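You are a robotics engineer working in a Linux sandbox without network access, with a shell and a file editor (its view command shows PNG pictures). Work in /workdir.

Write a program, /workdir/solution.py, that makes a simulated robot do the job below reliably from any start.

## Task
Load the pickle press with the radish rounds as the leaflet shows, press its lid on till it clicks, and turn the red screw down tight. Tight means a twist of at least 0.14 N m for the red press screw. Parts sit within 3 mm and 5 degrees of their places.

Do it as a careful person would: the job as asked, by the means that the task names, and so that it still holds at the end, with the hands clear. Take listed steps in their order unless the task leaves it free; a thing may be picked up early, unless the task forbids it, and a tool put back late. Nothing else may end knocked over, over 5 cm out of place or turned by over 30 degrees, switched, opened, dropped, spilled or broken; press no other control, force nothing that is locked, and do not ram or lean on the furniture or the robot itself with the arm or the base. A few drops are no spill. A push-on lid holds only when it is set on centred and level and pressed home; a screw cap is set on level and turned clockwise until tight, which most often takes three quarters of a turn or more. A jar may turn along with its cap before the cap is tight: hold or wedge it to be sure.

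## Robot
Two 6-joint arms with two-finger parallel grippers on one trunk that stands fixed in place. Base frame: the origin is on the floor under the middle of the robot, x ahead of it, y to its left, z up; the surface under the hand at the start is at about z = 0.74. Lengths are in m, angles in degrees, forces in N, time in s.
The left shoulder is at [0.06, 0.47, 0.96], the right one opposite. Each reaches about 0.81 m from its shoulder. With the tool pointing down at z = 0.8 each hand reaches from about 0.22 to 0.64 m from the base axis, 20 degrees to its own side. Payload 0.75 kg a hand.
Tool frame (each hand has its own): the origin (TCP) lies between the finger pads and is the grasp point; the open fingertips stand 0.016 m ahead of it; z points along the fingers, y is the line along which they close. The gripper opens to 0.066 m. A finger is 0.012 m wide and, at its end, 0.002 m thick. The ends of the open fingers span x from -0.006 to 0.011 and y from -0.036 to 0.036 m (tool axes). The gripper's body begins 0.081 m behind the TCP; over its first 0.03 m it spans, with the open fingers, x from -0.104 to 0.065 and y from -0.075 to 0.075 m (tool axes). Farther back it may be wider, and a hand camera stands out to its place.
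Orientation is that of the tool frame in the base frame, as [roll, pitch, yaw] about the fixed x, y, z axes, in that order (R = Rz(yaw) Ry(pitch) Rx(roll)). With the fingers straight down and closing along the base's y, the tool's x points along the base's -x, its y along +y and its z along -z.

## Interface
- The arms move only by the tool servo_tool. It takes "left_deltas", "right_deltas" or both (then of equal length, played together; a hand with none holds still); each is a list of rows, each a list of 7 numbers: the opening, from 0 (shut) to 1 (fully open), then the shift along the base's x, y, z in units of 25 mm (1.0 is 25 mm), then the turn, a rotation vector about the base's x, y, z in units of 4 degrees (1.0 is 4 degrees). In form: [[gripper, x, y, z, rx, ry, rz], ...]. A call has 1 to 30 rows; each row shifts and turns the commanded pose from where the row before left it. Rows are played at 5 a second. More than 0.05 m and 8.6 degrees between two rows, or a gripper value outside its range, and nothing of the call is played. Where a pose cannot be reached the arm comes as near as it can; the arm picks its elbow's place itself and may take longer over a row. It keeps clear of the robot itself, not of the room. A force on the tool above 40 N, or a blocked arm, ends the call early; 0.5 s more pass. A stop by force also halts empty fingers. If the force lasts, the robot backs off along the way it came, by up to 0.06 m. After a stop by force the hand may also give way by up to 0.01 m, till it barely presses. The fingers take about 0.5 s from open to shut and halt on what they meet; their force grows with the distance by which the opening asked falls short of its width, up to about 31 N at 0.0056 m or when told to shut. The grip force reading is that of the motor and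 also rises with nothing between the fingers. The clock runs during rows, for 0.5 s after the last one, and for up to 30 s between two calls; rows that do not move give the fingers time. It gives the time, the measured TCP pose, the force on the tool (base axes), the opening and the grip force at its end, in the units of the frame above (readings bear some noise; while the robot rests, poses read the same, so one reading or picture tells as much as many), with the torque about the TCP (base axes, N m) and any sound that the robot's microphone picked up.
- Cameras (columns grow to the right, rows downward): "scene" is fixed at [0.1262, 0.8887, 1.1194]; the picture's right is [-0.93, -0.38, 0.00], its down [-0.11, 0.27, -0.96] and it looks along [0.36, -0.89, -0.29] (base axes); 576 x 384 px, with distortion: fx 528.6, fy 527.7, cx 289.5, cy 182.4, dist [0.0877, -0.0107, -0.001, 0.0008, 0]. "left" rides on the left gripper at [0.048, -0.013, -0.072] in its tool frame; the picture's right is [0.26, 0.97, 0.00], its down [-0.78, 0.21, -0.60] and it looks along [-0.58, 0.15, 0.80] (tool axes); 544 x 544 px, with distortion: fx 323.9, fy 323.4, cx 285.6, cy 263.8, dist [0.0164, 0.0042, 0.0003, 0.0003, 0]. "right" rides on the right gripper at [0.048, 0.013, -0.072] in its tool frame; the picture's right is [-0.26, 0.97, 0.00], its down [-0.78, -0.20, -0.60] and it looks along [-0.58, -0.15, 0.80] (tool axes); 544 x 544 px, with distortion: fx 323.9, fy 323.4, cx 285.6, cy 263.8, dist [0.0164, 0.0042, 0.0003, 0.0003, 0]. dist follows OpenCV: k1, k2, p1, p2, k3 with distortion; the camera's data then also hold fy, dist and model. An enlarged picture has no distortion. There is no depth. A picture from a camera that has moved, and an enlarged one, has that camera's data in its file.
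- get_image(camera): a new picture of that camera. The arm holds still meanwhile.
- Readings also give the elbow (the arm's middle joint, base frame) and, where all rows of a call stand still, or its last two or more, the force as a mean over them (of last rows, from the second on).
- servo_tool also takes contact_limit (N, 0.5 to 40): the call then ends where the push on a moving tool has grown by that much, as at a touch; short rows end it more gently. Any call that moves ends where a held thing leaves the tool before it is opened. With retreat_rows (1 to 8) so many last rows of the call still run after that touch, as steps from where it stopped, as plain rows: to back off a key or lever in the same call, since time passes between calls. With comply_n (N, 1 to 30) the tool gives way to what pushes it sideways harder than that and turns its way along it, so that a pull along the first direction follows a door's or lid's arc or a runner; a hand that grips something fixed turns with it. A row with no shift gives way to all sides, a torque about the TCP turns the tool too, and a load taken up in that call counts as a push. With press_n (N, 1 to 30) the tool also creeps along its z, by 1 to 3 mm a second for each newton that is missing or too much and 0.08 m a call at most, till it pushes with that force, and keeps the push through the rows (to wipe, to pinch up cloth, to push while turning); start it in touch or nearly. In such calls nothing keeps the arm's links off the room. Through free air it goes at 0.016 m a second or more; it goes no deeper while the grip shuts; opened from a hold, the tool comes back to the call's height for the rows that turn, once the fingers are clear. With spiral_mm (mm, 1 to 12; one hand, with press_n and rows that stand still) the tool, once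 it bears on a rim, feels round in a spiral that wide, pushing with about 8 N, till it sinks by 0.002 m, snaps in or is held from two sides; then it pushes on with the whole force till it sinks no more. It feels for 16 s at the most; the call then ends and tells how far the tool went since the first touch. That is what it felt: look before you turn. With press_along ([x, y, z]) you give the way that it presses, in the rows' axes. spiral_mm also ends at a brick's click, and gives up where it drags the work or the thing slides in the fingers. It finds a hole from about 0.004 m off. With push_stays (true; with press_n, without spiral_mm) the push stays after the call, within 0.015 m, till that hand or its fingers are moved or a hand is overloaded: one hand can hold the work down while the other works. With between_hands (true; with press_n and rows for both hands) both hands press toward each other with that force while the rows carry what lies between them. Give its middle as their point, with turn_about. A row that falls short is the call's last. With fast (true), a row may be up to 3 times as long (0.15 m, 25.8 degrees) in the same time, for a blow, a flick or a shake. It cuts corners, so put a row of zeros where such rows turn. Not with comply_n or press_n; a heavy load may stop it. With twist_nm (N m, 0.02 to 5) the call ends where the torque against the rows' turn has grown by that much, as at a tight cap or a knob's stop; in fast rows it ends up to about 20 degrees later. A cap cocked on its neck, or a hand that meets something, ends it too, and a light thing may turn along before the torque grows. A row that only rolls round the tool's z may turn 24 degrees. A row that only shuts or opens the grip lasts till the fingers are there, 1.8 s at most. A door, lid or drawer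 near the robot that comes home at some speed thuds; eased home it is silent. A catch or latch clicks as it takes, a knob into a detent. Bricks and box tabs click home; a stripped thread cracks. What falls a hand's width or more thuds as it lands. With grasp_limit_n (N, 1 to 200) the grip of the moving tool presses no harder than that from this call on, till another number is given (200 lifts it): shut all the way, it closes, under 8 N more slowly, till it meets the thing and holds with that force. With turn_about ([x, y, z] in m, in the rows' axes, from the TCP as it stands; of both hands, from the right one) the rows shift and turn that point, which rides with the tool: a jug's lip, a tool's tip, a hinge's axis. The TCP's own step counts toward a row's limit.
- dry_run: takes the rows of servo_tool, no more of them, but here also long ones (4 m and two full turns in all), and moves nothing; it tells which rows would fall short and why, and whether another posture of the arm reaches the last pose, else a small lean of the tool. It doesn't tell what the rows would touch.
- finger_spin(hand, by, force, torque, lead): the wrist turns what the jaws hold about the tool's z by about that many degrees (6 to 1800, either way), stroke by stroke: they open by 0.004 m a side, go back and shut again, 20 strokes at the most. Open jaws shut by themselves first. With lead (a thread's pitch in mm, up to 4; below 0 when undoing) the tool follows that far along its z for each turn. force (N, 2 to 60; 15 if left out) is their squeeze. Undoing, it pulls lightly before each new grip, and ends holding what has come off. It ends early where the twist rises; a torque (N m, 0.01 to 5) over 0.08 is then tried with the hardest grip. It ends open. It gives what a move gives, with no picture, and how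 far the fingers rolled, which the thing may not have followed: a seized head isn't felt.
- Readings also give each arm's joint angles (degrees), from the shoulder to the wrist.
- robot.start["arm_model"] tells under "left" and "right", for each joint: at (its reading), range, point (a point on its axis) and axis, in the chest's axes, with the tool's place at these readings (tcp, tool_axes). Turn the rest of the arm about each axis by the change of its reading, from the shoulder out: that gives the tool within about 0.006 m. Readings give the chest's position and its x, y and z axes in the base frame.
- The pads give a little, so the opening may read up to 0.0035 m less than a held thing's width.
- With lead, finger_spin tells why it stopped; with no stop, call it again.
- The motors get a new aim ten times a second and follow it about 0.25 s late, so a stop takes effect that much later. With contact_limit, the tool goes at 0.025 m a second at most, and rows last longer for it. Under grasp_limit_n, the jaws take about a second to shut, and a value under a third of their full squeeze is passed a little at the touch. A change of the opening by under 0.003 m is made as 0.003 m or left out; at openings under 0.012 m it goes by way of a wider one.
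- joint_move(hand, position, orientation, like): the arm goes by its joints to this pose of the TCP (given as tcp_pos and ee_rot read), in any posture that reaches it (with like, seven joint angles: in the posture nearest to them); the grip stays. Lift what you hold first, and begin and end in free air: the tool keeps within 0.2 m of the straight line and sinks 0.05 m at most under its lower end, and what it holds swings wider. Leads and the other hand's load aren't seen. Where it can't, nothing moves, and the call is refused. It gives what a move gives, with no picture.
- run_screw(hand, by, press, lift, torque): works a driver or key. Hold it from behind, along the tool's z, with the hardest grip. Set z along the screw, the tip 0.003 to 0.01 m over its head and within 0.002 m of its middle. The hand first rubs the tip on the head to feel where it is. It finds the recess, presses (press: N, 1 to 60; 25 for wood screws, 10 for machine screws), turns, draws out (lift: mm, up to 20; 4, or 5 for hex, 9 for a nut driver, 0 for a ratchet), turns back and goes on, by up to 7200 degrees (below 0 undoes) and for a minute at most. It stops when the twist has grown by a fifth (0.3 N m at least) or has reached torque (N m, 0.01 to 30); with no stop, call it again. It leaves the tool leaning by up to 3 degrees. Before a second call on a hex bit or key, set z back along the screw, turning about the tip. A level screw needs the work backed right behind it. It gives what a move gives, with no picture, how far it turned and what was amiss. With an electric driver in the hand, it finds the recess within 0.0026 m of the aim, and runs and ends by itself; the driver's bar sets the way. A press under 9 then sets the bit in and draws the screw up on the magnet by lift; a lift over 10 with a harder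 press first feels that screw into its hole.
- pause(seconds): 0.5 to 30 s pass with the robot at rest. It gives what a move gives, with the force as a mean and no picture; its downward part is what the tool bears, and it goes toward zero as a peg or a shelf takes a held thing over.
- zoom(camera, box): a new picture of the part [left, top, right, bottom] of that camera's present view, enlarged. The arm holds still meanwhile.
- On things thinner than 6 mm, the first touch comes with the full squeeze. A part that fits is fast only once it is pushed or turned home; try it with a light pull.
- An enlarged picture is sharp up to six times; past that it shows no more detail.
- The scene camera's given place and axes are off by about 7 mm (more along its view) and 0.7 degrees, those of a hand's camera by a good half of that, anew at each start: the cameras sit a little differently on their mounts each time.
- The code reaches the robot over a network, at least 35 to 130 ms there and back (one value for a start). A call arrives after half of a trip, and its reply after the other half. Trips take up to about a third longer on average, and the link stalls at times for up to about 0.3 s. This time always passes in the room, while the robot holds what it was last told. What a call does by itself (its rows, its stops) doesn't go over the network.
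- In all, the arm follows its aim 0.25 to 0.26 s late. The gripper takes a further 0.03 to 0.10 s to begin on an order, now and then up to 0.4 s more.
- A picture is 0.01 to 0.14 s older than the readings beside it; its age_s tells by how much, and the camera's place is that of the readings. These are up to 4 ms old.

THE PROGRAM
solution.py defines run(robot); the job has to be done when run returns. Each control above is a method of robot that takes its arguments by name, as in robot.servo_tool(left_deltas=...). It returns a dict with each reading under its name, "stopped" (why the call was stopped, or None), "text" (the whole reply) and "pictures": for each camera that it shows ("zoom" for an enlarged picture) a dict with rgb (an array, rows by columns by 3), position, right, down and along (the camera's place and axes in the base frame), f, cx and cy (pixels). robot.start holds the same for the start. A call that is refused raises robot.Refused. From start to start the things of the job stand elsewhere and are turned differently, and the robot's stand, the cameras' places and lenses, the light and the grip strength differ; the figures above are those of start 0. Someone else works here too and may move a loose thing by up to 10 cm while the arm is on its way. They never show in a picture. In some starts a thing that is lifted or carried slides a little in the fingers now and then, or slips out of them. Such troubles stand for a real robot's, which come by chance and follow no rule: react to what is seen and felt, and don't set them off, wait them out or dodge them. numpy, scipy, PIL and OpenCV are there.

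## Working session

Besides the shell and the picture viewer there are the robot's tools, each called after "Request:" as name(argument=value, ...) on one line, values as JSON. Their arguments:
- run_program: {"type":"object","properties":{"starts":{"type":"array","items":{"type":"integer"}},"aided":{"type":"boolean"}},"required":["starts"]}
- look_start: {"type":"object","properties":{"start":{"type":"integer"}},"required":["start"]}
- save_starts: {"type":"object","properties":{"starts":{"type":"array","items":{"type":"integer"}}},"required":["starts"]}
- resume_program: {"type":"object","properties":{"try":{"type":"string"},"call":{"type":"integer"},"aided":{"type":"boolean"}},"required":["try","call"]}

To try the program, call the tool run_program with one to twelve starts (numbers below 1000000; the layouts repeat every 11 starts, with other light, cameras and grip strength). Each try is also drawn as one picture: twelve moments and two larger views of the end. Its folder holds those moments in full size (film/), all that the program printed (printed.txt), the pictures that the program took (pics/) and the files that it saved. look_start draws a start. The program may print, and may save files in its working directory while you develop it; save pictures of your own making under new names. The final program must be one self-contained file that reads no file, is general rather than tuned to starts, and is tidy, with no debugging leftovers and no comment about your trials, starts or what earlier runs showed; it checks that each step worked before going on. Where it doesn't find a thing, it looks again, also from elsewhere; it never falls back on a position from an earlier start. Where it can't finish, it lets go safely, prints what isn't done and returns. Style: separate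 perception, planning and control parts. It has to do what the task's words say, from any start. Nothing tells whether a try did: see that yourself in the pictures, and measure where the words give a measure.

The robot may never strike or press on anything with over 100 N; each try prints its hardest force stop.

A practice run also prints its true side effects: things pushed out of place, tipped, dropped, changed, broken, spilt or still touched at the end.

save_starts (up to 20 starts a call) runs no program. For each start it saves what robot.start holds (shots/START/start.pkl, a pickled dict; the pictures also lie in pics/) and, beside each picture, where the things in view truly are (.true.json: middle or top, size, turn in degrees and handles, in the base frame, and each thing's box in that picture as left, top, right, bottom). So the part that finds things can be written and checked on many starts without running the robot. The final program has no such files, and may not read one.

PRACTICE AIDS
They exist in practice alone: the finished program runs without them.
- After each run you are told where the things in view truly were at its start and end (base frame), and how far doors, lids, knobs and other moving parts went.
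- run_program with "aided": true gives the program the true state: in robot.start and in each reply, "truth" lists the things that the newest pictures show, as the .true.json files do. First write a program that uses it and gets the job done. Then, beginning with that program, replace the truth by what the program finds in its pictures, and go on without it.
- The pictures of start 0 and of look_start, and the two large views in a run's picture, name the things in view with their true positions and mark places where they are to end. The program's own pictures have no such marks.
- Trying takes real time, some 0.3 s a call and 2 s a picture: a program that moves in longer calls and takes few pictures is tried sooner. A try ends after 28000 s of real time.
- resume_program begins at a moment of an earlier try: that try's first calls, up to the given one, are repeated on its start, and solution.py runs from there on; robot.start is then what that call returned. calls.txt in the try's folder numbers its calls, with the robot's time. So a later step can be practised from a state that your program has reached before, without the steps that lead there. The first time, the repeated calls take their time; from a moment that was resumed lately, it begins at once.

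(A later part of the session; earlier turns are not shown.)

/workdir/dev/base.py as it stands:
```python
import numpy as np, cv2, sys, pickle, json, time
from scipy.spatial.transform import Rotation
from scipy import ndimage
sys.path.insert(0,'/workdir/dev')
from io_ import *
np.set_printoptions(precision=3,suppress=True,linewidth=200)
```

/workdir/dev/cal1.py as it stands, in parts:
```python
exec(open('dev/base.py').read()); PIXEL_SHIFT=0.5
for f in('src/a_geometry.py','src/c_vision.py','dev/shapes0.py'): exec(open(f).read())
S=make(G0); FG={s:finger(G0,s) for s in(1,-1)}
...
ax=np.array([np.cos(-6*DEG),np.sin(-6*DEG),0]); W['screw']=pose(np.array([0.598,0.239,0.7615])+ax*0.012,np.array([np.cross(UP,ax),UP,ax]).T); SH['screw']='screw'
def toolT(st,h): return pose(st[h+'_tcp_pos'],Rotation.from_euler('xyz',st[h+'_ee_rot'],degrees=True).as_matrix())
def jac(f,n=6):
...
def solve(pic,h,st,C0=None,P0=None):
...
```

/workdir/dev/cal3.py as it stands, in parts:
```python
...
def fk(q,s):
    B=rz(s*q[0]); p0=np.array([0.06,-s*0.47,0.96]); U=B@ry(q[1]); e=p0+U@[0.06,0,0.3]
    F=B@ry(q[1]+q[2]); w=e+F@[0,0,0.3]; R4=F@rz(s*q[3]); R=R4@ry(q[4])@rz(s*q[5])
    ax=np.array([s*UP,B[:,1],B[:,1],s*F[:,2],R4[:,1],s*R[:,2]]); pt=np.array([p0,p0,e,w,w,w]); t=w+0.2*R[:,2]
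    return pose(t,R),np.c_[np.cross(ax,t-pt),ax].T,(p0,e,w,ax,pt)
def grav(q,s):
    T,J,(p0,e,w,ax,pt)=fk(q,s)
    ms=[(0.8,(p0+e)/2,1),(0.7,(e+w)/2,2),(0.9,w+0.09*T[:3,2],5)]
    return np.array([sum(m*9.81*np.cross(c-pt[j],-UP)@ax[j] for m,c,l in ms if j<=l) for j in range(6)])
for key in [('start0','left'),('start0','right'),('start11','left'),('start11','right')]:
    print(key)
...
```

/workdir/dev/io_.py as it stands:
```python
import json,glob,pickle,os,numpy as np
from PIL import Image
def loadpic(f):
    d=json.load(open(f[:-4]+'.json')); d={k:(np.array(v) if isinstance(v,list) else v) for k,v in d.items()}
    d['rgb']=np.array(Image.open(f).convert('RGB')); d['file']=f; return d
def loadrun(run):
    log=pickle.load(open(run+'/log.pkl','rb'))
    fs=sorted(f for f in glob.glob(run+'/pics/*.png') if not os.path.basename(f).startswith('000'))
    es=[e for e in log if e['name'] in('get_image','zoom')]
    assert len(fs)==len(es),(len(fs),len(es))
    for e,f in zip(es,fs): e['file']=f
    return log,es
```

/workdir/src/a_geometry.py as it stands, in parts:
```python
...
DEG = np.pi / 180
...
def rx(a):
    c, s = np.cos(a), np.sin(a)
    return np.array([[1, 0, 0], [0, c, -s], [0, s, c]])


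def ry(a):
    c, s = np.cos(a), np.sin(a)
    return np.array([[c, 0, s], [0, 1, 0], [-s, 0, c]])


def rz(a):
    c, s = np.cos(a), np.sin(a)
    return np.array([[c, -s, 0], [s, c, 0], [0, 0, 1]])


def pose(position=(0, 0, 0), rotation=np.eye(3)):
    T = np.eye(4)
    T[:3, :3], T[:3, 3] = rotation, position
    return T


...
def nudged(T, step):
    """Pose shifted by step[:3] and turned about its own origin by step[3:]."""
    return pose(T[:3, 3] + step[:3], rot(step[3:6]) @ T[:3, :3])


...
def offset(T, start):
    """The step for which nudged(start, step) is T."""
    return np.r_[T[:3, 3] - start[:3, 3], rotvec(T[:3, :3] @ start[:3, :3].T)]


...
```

```bash
cd /workdir && cat > dev/kin.py <<'E'
exec(open('dev/base.py').read()); exec(open('src/a_geometry.py').read())
def toolT(st,h): return pose(st[h+'_tcp_pos'],Rotation.from_euler('xyz',st[h+'_ee_rot'],degrees=True).as_matrix())
s_=open('dev/cal3.py').read(); exec(s_[s_.index('def fk'):s_.index('for key in')])
def ik(T,q,s):
    for _ in range(8):
        A,J,_=fk(q,s); q=q+np.linalg.solve(J.T@J+1e-6*np.eye(6),J.T@offset(T,A))
    return q
E
cat > tmp/a.py <<'E'
exec(open('dev/kin.py').read())
for run in ['runs/004_start0','runs/004_start11']:
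  log=pickle.load(open(run+'/log.pkl','rb')); last={}
  for e in log:
    if e['name']!='servo_tool': continue
    h='left' if 'left_deltas' in e['args'] else 'right'; s=1 if h=='right' else -1
    q=ik(toolT(e,h),np.delete(e[h+'_joint angles'],2)*DEG,s); qc=ik(pose(*e['cmd'][h]),q,s)
    if h in last and (run.endswith('t0') and (e['n']<18 or e['n']>35)or e['n']>60): print(e['n'],h[0],'dcmd',((qc-last[h])/DEG).round(1),'e',((q-qc)/DEG).round(2),'g',grav(q,s)[[1,2,4]].round(1),'F',e[h+'_force'])
    last[h]=qc
E
python3 tmp/a.py
```

```text
3 l dcmd [ 0. -0.  0.  0. -0.  0.] e [-0.15 -0.59  0.96  0.05 -0.15 -0.27] g [ 6.   3.5 -0. ] F [-6.6, 6.8, -1.1]
4 l dcmd [ 0. -0.  0. -0. -0.  0.] e [-0.11 -0.61  0.95 -0.01 -0.2  -0.21] g [ 6.   3.5 -0. ] F [-6.5, 6.6, -0.9]
5 l dcmd [ 0.  0. -0.  0.  0.  0.] e [-0.14 -0.62  0.99  0.07 -0.29 -0.26] g [ 6.   3.5 -0. ] F [-5.0, 6.2, -0.8]
6 l dcmd [-0.1  0.1 -0.2 -0.   0.1 -0.1] e [-0.1  -0.51  0.78  0.07 -0.2  -0.22] g [ 6.1  3.5 -0. ] F [-7.4, 6.9, -2.3]
7 l dcmd [-0.1  0.1 -0.2 -0.   0.1 -0.1] e [-0.   -0.55  0.84  0.07 -0.21 -0.12] g [ 6.1  3.5 -0. ] F [-7.8, 8.0, -2.3]
8 l dcmd [-0.1  0.1 -0.2  0.   0.1 -0.1] e [ 0.12 -0.44  0.92 -0.01 -0.34  0.02] g [ 6.1  3.5 -0. ] F [-7.1, 5.8, -1.1]
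9 l dcmd [-0.1  0.1 -0.2 -0.   0.1 -0.1] e [ 0.16 -0.34  0.8   0.07 -0.38  0.04] g [ 6.1  3.5 -0. ] F [-8.2, 5.6, -1.2]
10 l dcmd [ 0.1 -0.1  0.2 -0.  -0.1  0.1] e [ 0.09 -0.17  0.5   0.05 -0.12 -0.03] g [ 6.1  3.5 -0. ] F [-8.5, 5.1, -1.5]
11 l dcmd [ 0.1 -0.1  0.2  0.  -0.1  0.1] e [ 0.02 -0.07  0.34 -0.01 -0.13 -0.08] g [ 6.1  3.5 -0. ] F [0.7, -0.3, 0.0]
12 l dcmd [ 0.1 -0.1  0.2  0.  -0.1  0.1] e [-0.06  0.08  0.12 -0.01 -0.06 -0.15] g [ 6.1  3.5 -0. ] F [0.7, -0.3, -0.7]
13 l dcmd [ 0.1 -0.1  0.2  0.  -0.1  0.1] e [-0.17  0.22 -0.08  0.07 -0.06 -0.29] g [ 6.1  3.5 -0. ] F [5.9, -4.1, 0.9]
14 l dcmd [ 0.1 -0.1  0.2 -0.  -0.1  0.1] e [-0.19  0.35  0.03 -0.01 -0.24 -0.29] g [ 6.1  3.5 -0. ] F [5.8, -2.7, -0.4]
15 l dcmd [ 0.1 -0.1  0.2 -0.  -0.1  0.1] e [-0.11  0.47 -0.06 -0.01 -0.27 -0.2 ] g [ 6.1  3.5 -0. ] F [7.3, -6.0, 1.2]
16 l dcmd [-0.1 -0.1  0.2  0.  -0.1 -0.1] e [ 0.    0.54 -0.17 -0.01 -0.23 -0.09] g [ 6.1  3.5 -0. ] F [7.8, -5.2, 0.3]
17 l dcmd [-0.1 -0.1  0.2 -0.  -0.1 -0.1] e [ 0.08  0.69 -0.36  0.05 -0.11 -0.04] g [ 6.1  3.5 -0. ] F [7.3, -6.7, 0.9]
36 l dcmd [  4.5  -1.5 -17.6   0.   19.1   4.5] e [-0.18  0.83 -0.24 -0.07  0.05 -0.29] g [ 6.2  3.7 -0. ] F [-4.4, 5.1, -5.3]
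38 l dcmd [-10.   25.9 -39.6  13.3  29.6  -4.6] e [-0.12  0.14  0.1  -0.07 -0.21  0.09] g [ 7.9  3.3 -0.2] F [-15.3, 11.2, -8.2]
40 l dcmd [  6.2   1.6   8.2 -12.7  -0.7 -39. ] e [-0.63  0.65 -1.11  0.8   0.24  0.39] g [ 8.1  3.3 -0.3] F [4.7, -5.0, 3.7]
42 l dcmd [  1.6 -35.1  61.2  -0.6 -51.1   1.4] e [-0.68  0.5  -0.63  0.66  0.71 -0.9 ] g [ 5.2  3.4 -0. ] F [7.5, -6.1, 0.4]
44 l dcmd [ 0.  0.  0.  0. -0. 60.] e [-0.08  0.26 -0.12 -0.53  0.38 -0.2 ] g [ 5.2  3.4 -0. ] F [4.2, -2.7, 0.0]
46 l dcmd [ -11.1    5.6   -7.6    0.     2.  -131.1] e [-0.42  0.69 -0.84  0.99  2.04 -0.71] g [ 5.8  3.5 -0. ] F [-8.2, 4.0, -2.1]
48 l dcmd [  3.1   7.  -10.3  -0.    3.2 -56.9] e [-0.52  1.26 -1.57  0.39  2.89  0.06] g [ 6.6  3.5 -0. ] F [-8.9, 6.1, -1.2]
50 l dcmd [  1.9   9.4 -14.8   0.    5.4 -43.1] e [ 0.08  1.46 -1.88 -0.45  3.08  0.62] g [ 7.4  3.6 -0. ] F [-11.0, 7.4, -2.6]
52 l dcmd [ -0.9 -17.   31.3   3.6 -44.2  -3.2] e [ 0.33  1.78 -2.04 -0.87  3.26  0.86] g [6.1 3.7 0.4] F [7.9, -6.7, -0.3]
54 l dcmd [ 0. -0.  0. -0.  0. 75.] e [-0.45  1.58 -1.82  1.62  2.91 -2.07] g [6.1 3.7 0.4] F [8.8, -5.4, -1.3]
56 l dcmd [  7.2 -18.6  25.2  -4.7   8.3 100.2] e [-0.81 -0.03 -0.28  1.24  0.47 -2.24] g [3.7 3.4 0.2] F [7.0, -5.3, -0.6]
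58 l dcmd [  2.   21.1 -53.6   1.1  47.5  41.3] e [-0.31  0.09  0.37 -0.21 -0.25 -0.72] g [ 6.1  3.7 -0. ] F [-7.7, 8.2, -4.7]
60 l dcmd [  4.4  12.2  10.7   0.  -22.9   4.4] e [-0.44 -0.4   0.01 -0.27 -0.23 -0.74] g [7.  3.5 0. ] F [1.1, -0.2, 2.6]
62 l dcmd [-0. -0.  0.  0.  0. -0.] e [-0.43 -0.42  0.1  -0.27 -0.3  -0.73] g [7.  3.5 0. ] F [0.8, -0.7, 3.0]
64 l dcmd [ -8.4   6.7 -17.2   0.   10.5  51.6] e [ 0.46  0.6  -0.3  -1.02  0.81  0.15] g [ 7.7  3.6 -0. ] F [-4.8, 5.1, -1.3]
66 l dcmd [  2.8  -5.5   7.7   6.5 -21.2   0.3] e [ 0.07  2.25 -1.88 -1.62  1.55  0.98] g [7.6 3.8 0.2] F [9.5, -8.4, -0.2]
68 l dcmd [  2.   15.7 -29.4  -6.5  32.8 -85.5] e [-0.45  0.55 -0.41  0.38  0.48 -0.03] g [ 8.5  3.7 -0. ] F [-12.2, 12.6, -3.3]
70 l dcmd [ -0.7 -29.1  28.3  -0.    0.8  29.3] e [ 0.12  1.44 -1.27 -0.22  0.18 -0.79] g [ 6.3  3.7 -0. ] F [8.0, -8.2, 2.9]
72 l dcmd [-30.3 -43.8  45.4   0.   -1.6 -50.3] e [-0.42  1.   -1.73  0.64  0.39 -0.51] g [1.8 3.7 0. ] F [5.8, -2.7, 2.9]
73 r dcmd [ 37.   61.  -73.3  -0.   12.3  37. ] e [-0.03  0.43 -1.48  0.43  1.11 -0.02] g [ 7.7  3.6 -0. ] F [-9.0, -14.4, -6.8]
75 r dcmd [   -1.9  1840.2 -3672.3    -3.3  1832.1   -35.4] e [    1.43 -1822.9   3639.01     4.11 -1816.98    22.59] g [8.4 3.3 0. ] F [-2.1, -2.6, 1.3]
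77 r dcmd [    4.8 -1830.3  3674.1     3.3 -1843.9    -1.7] e [ 0.91 -8.71 16.57  0.68 -6.51 18.74] g [ 7.8  3.6 -0. ] F [5.7, 9.3, 0.3]
79 r dcmd [ -1.1  22.2 -42.2   0.   20.1 -61.1] e [  0.6  -19.9   37.93   1.49 -16.1   18.2 ] g [ 8.5  3.6 -0. ] F [-8.7, -14.9, -4.1]
81 r dcmd [ -0.1 -29.3  57.1   0.4 -47.8 -60.3] e [ 1.12 -5.88 10.71  0.15 -1.2  18.21] g [7.6 3.8 0.2] F [6.4, 12.9, 0.6]
83 r dcmd [ -2.8   7.8  -9.2   2.5 -13.5 -48.9] e [ 1.36 -8.43 14.25 -1.67 -2.47 19.25] g [8.2 4.  0.4] F [-7.9, -10.5, -0.6]
85 r dcmd [ 0.  0.  0. -0. -0. 75.] e [ 0.72 -8.21 13.98  1.28 -3.44 15.98] g [8.3 4.  0.4] F [4.4, 7.1, 2.3]
87 r dcmd [ 4.  -0.4 -0.5 -2.9 35.8 95.2] e [ 1.15 -8.78 16.39  0.54 -6.94 17.63] g [ 7.7  3.6 -0. ] F [7.3, 13.3, 0.6]
89 r dcmd [ 0.  0. -0.  0.  0. 50.] e [ 1.08 -8.77 16.4  -0.04 -6.99 18.19] g [ 7.7  3.6 -0. ] F [4.9, 7.9, -1.2]
91 r dcmd [ -2.9 -10.3  -7.   -0.   17.2 -12.9] e [ 1.41 -9.47 17.01 -0.   -6.45 18.8 ] g [ 6.9  3.7 -0. ] F [-0.5, -0.4, -6.1]
62 l dcmd [ 0. -0.  0.  0.  0. -0.] e [-0.16 -0.03 -0.25 -0.5  -0.25 -0.19] g [7.  3.5 0. ] F [1.8, -0.7, 2.9]
64 l dcmd [ -8.4   6.7 -17.2   0.   10.5  51.6] e [ 0.44  0.57 -0.29 -0.91  0.9  -0.09] g [ 7.7  3.6 -0. ] F [-10.1, 8.7, -1.3]
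66 l dcmd [  2.8  -5.5   7.7   6.5 -21.2   0.3] e [-0.04  2.61 -2.36 -1.62  1.85  0.35] g [7.7 3.8 0.2] F [10.4, -9.2, -0.7]
68 l dcmd [  2.   15.7 -29.4  -6.5  32.8 -85.5] e [-0.48 -0.29  1.49  0.4  -0.89  0.02] g [ 8.5  3.7 -0. ] F [-12.5, 13.4, -3.9]
70 l dcmd [ -0.7 -29.1  28.3  -0.    0.8  29.3] e [-0.07  1.53 -1.25 -0.15  0.42 -0.88] g [ 6.3  3.7 -0. ] F [9.3, -8.9, 3.2]
72 l dcmd [-30.3 -43.8  45.4   0.   -1.6 -50.3] e [-0.37  0.35 -1.45  0.63  0.86 -0.46] g [1.7 3.7 0. ] F [4.8, -3.2, 3.7]
73 r dcmd [ 37.   61.  -73.3  -0.   12.3  37. ] e [-0.32  1.11 -2.35  0.35  1.36 -0.34] g [ 7.7  3.6 -0. ] F [-9.5, -14.9, -6.8]
75 r dcmd [  -1.5  155.  -306.7    0.   151.7  -31.5] e [   0.98 -138.18  274.25    0.61 -137.29   18.45] g [8.4 3.3 0. ] F [-0.8, -0.1, 1.9]
77 r dcmd [   4.4 -145.1  308.6   -0.  -163.5   -5.6] e [ 0.65 -8.65 16.56  0.89 -6.84 18.35] g [ 7.8  3.6 -0. ] F [3.0, 6.0, -1.4]
79 r dcmd [ -1.1  15.6 -28.9  -0.   13.4 -61.1] e [  0.78 -13.9   26.02   1.55 -10.56  18.36] g [ 8.5  3.7 -0. ] F [-9.3, -15.3, -4.0]
81 r dcmd [ -0.1 -22.7  43.8   0.4 -41.1 -60.3] e [ 1.21 -5.86 10.76  0.42 -1.33 18.03] g [7.6 3.8 0.2] F [5.2, 9.9, -0.3]
83 r dcmd [ -2.8   7.8  -9.2   2.5 -13.5 -48.9] e [ 1.44 -8.11 13.4  -1.96 -1.95 19.77] g [8.3 4.  0.4] F [-8.7, -11.6, -1.4]
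85 r dcmd [ 0.  0.  0. -0. -0. 75.] e [ 0.69 -8.01 13.53  1.47 -3.12 16.02] g [8.3 4.  0.4] F [-1.3, -0.6, -0.4]
87 r dcmd [ 4.  -0.4 -0.5 -2.9 35.8 95.2] e [ 1.16 -8.56 15.8   0.71 -6.72 17.71] g [ 7.8  3.6 -0. ] F [5.1, 11.3, 0.8]
89 r dcmd [ 0.  0.  0.  0.  0. 50.] e [ 1.21 -8.61 16.13 -0.59 -6.89 18.44] g [ 7.8  3.6 -0. ] F [6.1, 9.5, -1.2]
91 r dcmd [ -2.9 -10.3  -7.   -0.   17.2 -12.9] e [ 1.29 -9.48 16.86 -0.23 -6.33 18.86] g [ 6.9  3.7 -0. ] F [1.4, 1.4, -2.6]
```

```bash
cd /workdir && cat > tmp/a.py <<'E'
exec(open('dev/kin.py').read())
from scipy.optimize import least_squares
for run in ['runs/004_start0','runs/004_start11','runs/005_start0']:
  log=pickle.load(open(run+'/log.pkl','rb')); D=[]; h='left'; s=-1; prev=None; dirs=np.zeros(6)
  for e in log:
    if e['name']!='servo_tool' or 'left_deltas' not in e['args']: continue
    q=ik(toolT(e,h),np.delete(e[h+'_joint angles'],2)*DEG,s); Tc=pose(*e['cmd'][h]); qc=ik(Tc,q,s)
    if prev is not None and abs(offset(Tc,prev)).max()>0.02:
        qb=ik(nudged(Tc,-0.05*offset(Tc,prev)),qc,s); d=(qc-qb)*20/DEG
        D.append((q,Tc,d,grav(q,s),e['n']))
    prev=Tc
  def res(x,full=False):
    R=[]
    for q,Tc,d,g,n in D:
        qc=ik(pose(Tc[:3,3]+x[:3]*1e-3,Tc[:3,:3]@rot(x[3:6]*DEG)),q,s); e=(q-qc)/DEG
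        m=np.r_[0,x[6:9],x[9],0]*g-x[10:16]*np.sign(d); w=np.abs(d)>3
        R.append((e-m)*w)
        if full and run.endswith('4_start0'): print(n,d.round(0),(e-np.r_[0,x[6:9],x[9],0]*g).round(2))
    return np.array(R) if full else np.r_[np.ravel(R)/.1,x/np.r_[[10]*3,[2]*3,[1]*10]]
  o=least_squares(res,np.zeros(16)); print(run,o.x.round(2),'\n',np.sqrt(np.diag(np.linalg.inv(o.jac.T@o.jac))).round(2),res(o.x,1).std(0))
E
python3 tmp/a.py
```

```text
36 [  4.   2. -22.  -0.  20.   4.] [-0.19  0.12  0.31  0.11 -0.02 -0.1 ]
38 [ -8.  40. -67.  16.  43.   6.] [-0.06 -1.32  1.44 -0.05 -0.35 -0.02]
40 [  7.  -1.  14. -14.  -7. -38.] [-0.35 -0.62 -0.17  0.22  0.23  0.51]
42 [  2. -27.  46.  -1. -44.   3.] [-0.27  0.32 -0.35  0.03  0.43 -0.1 ]
44 [ 0.  0.  0.  0. -0. 60.] [-0.27  0.12  0.12 -0.    0.17 -0.39]
46 [ -10.    7.  -10.   -0.    3. -130.] [ 0.16 -0.41  0.45 -0.11  0.39  0.36]
48 [  3.   7. -11.   0.   4. -57.] [-0.3  -0.57  0.57  0.03  0.23  0.54]
50 [  2.  10. -17.   0.   6. -43.] [-0.04 -0.75  0.62 -0.01  0.28  0.62]
52 [ -1. -12.  27.   7. -45.  -7.] [ 0.17  0.53 -0.21  0.2  -0.05  0.01]
54 [ 0. -0. -0. -0.  0. 75.] [ 0.05  0.43 -0.26  0.1  -0.04 -0.3 ]
56 [  2. -20.  25.  16.   6.  80.] [-0.26  0.31 -0.05  0.19 -0.24 -0.77]
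58 [ -1.  31. -68.   6.  51.  39.] [-0.31 -0.6   0.92 -0.04 -0.33 -0.53]
60 [  4.  17.   3.   0. -20.   4.] [-0.47 -0.79 -0.24  0.01 -0.   -0.7 ]
64 [ -8.   9. -21.   0.  12.  52.] [ 0.13 -0.53  0.31 -0.02  0.18 -0.17]
66 [  3.  -4.   8.   7. -23.  -1.] [-0.29  1.11 -1.22 -0.21  0.59  0.01]
68 [  7.  13. -24. -19.  23. -82.] [-0.25 -0.34 -0.58  0.01  0.8   0.34]
70 [ -1. -24.  16.  -0.   9.  29.] [ 0.11  0.72 -0.72 -0.04  0.11 -0.61]
72 [-60. -35.  23.   0.  11. -80.] [ 0.34  0.99 -0.63 -0.08 -0.29  0.41]
runs/004_start0 [ 1.   -0.17  7.25  0.63 -0.89  0.18  0.2   0.02  0.69  1.33  0.23  0.66  0.49  0.02  0.05  0.4 ] 
 [0.18 0.19 0.2  0.02 0.02 0.04 0.01 0.01 0.58 0.18 0.04 0.03 0.03 0.04 0.03 0.03] [0.094 0.261 0.43  0.095 0.293 0.214]
runs/004_start11 [ 1.16 -0.4   7.99  0.57 -1.04  0.15  0.21  0.1   0.78  0.17  0.17  0.78  0.84  0.08  0.34  0.46] 
 [0.18 0.19 0.19 0.02 0.02 0.04 0.01 0.01 0.59 0.18 0.04 0.03 0.03 0.04 0.03 0.03] [0.082 0.226 0.318 0.119 0.296 0.218]
runs/005_start0 [ 6.78 -4.14  7.01  0.17 -1.93  0.28 -0.    0.59 -0.23 -1.8   0.16  0.7   0.99  1.    0.36  0.34] 
 [0.35 0.3  0.61 0.03 0.07 0.06 0.02 0.03 0.46 0.28 0.04 0.05 0.05 0.08 0.04 0.04] [0.206 0.22  0.447 0.024 0.256 0.325]
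```

```bash
cd /workdir && cat > tmp/a.py <<'E'
exec(open('dev/base.py').read()); exec(open('src/a_geometry.py').read())
h=np.linspace(0,62,32)
def fpts(w):
    P=[]
    for sg in(1,-1):
        t=np.minimum(1.5+0.44*h,25); i=0.09*h
        for x,y in((7.5+.2*h,t),(-2.5-.37*h,t),(7.5+.29*h,i),(-2.5-.35*h,i)): P.append(np.c_[x,sg*(w+y),16-h])
    return np.concatenate(P)
P=fpts(19.6+1.5)
for depth in (6,9):
  print('depth',depth)
  for az in (0,15,30,45):
    row=[]
    for tau in (-10,0,10,20,30,40):
      r=[]
      for lean in (0,5,10,15):
        best=-99
        for flip in(0,180):
            # closing direction: az=0 along y; az=45 along the antidiagonal
            R=rz(az*DEG)@ry(-tau*DEG)@rz(flip*DEG)@ry(np.pi)
            Q=(P-[2.5,0,16])@R.T+[0,0,22-depth]
            piv=np.array([0,-19.5,0]); L=rz(az*DEG)@rx(lean*DEG)@rz(-az*DEG); piv=rz(az*DEG)@piv
            Q=(Q-piv)@L.T+piv+[26.5,26.5,10]
            c=54.3-np.abs(Q[:,:2]).max(1); c=np.where(Q[:,2]>66,np.hypot(np.maximum(c,0),Q[:,2]-66),c)
            best=max(best,c.min())
        r.append('%5.1f'%best)
      row.append(f't{tau}:'+''.join(r))
    print(' az',az,' | '.join(row))
E
python3 tmp/a.py
```

```text
depth 6
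 az 0 t-10:-13.3 -6.1 -0.1  0.9 | t0:-12.4 -5.2  0.8  6.2 | t10:-13.3 -6.1 -0.1  5.2 | t20:-15.0 -8.6 -1.8  3.7 | t30:-18.3-11.3 -4.4  1.6 | t40:-18.3-13.9 -8.1 -1.5
 az 15 t-10:-17.2 -9.7 -8.1-11.4 | t0:-14.4 -7.1 -1.1 -1.7 | t10:-11.7 -4.7  0.6  6.1 | t20: -9.1 -3.2  2.2  7.5 | t30: -8.0 -1.7  3.4  8.7 | t40: -7.0 -0.6  4.4  9.5
 az 30 t-10:-18.0-14.0-18.8-23.8 | t0:-13.5 -6.8-10.2-14.6 | t10: -9.2 -2.9 -2.9 -6.7 | t20: -5.1  0.1  3.6  0.6 | t30: -2.2  2.7  5.2  2.0 | t40:  0.9  5.5  6.8  3.3
 az 45 t-10:-15.7-20.3-26.4-32.7 | t0: -9.8-14.2-18.8-24.6 | t10: -4.1 -8.3-12.5-17.8 | t20:  0.8 -2.6 -7.1-12.0 | t30:  5.7  2.1 -1.6 -5.9 | t40:  7.1  3.5 -0.2 -2.8
depth 9
 az 0 t-10:-15.0 -7.8 -1.7 -0.1 | t0:-13.3 -6.9 -0.2  5.0 | t10:-15.0 -7.8 -1.7  4.0 | t20:-16.8 -9.6 -3.5  2.4 | t30:-18.3-13.0 -6.2  0.3 | t40:-18.3-14.2 -9.6 -3.3
 az 15 t-10:-19.3-11.7 -9.0-12.2 | t0:-15.3 -8.9 -2.2 -2.2 | t10:-12.5 -6.4 -0.5  4.9 | t20:-10.7 -4.6  1.1  6.5 | t30: -8.8 -2.9  2.6  7.7 | t40: -7.6 -1.9  3.6  8.6
 az 30 t-10:-20.3-16.2-19.8-24.6 | t0:-14.5 -8.5-11.8-15.2 | t10: -9.9 -4.4 -3.9 -7.0 | t20: -6.3 -1.0  3.3  0.4 | t30: -2.6  2.2  5.7  2.2 | t40:  0.3  5.1  7.2  4.0
 az 45 t-10:-18.0-22.7-27.4-33.4 | t0:-10.7-15.1-20.7-25.3 | t10: -4.8 -8.9-13.9-18.3 | t20:  0.4 -3.5 -7.4-12.2 | t30:  5.4  1.7 -2.0 -6.3 | t40:  6.8  3.2 -0.0 -2.3
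```

```bash
cd /workdir && python3 - <<'E'
import pickle,json,numpy as np
for s in range(0,20,2):
    st=pickle.load(open(f'shots/{s}/start.pkl','rb')); m=st['arm_model']
    t=json.load(open(f'shots/{s}/pics/000_scene.true.json'))['things']
    p=st['pictures']['left']
    print(s,st['chest position'],m['left']['point'][1],m['right']['point'][1],min(x['foot_top_z'][0] for x in t if 'tub' in x['name']),st['left_tcp_pos'],st['right_tcp_pos'],round(p['f'],1),p['rgb'].shape)
print({k:v for k,v in p.items() if k!='rgb'})
E
```

```text
0 [0.0002, -0.0, 0.9597] [0.06, 0.47, 0.0] [0.06, -0.47, 0.0] 0.74 [0.3795, 0.2715, 0.9883] [0.3459, -0.0604, 0.9645] 323.9 (544, 544, 3)
2 [-0.0, -0.0002, 0.9601] [0.06, 0.47, 0.0] [0.06, -0.47, 0.0] 0.74 [0.2765, 0.0876, 1.083] [0.3315, -0.2543, 1.0671] 323.9 (544, 544, 3)
4 [0.0001, 0.0001, 0.9599] [0.06, 0.47, 0.0] [0.06, -0.47, 0.0] 0.74 [0.3411, 0.0913, 0.9882] [0.4357, -0.3206, 1.0195] 323.9 (544, 544, 3)
6 [0.0001, -0.0001, 0.9599] [0.06, 0.47, 0.0] [0.06, -0.47, 0.0] 0.74 [0.3429, 0.0834, 0.9979] [0.3614, -0.2094, 1.0289] 323.9 (544, 544, 3)
8 [0.0001, 0.0, 0.9598] [0.06, 0.47, 0.0] [0.06, -0.47, 0.0] 0.74 [0.3242, 0.1412, 1.0363] [0.2743, -0.0894, 1.0525] 323.9 (544, 544, 3)
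10 [0.0001, -0.0001, 0.96] [0.06, 0.47, 0.0] [0.06, -0.47, 0.0] 0.74 [0.4048, 0.2988, 0.9921] [0.2798, -0.0703, 1.0544] 323.9 (544, 544, 3)
12 [-0.0, 0.0001, 0.96] [0.06, 0.47, 0.0] [0.06, -0.47, 0.0] 0.74 [0.3348, 0.112, 1.0191] [0.3081, -0.1737, 1.0774] 323.9 (544, 544, 3)
14 [0.0002, -0.0001, 0.9599] [0.06, 0.47, 0.0] [0.06, -0.47, 0.0] 0.74 [0.3499, 0.23, 1.0802] [0.3438, -0.0756, 0.9877] 323.9 (544, 544, 3)
16 [-0.0, 0.0001, 0.9599] [0.06, 0.47, 0.0] [0.06, -0.47, 0.0] 0.74 [0.3423, 0.0875, 1.0208] [0.4055, -0.3019, 1.0083] 323.9 (544, 544, 3)
18 [-0.0001, -0.0001, 0.9598] [0.06, 0.47, 0.0] [0.06, -0.47, 0.0] 0.74 [0.3426, 0.0846, 0.9658] [0.3906, -0.3385, 1.0686] 323.9 (544, 544, 3)
{'position': array([0.2956, 0.0711, 1.0388]), 'right': array([-0.2526,  0.9673,  0.0247]), 'down': array([0.786 , 0.1902, 0.5883]), 'along': array([ 0.5644,  0.1679, -0.8083]), 'f': 323.9, 'cx': 285.6, 'cy': 263.8, 'fy': 323.4, 'dist': array([0.0164, 0.0042, 0.0003, 0.0003, 0.    ]), 'model': 'radial', 'age_s': 0.087}
```

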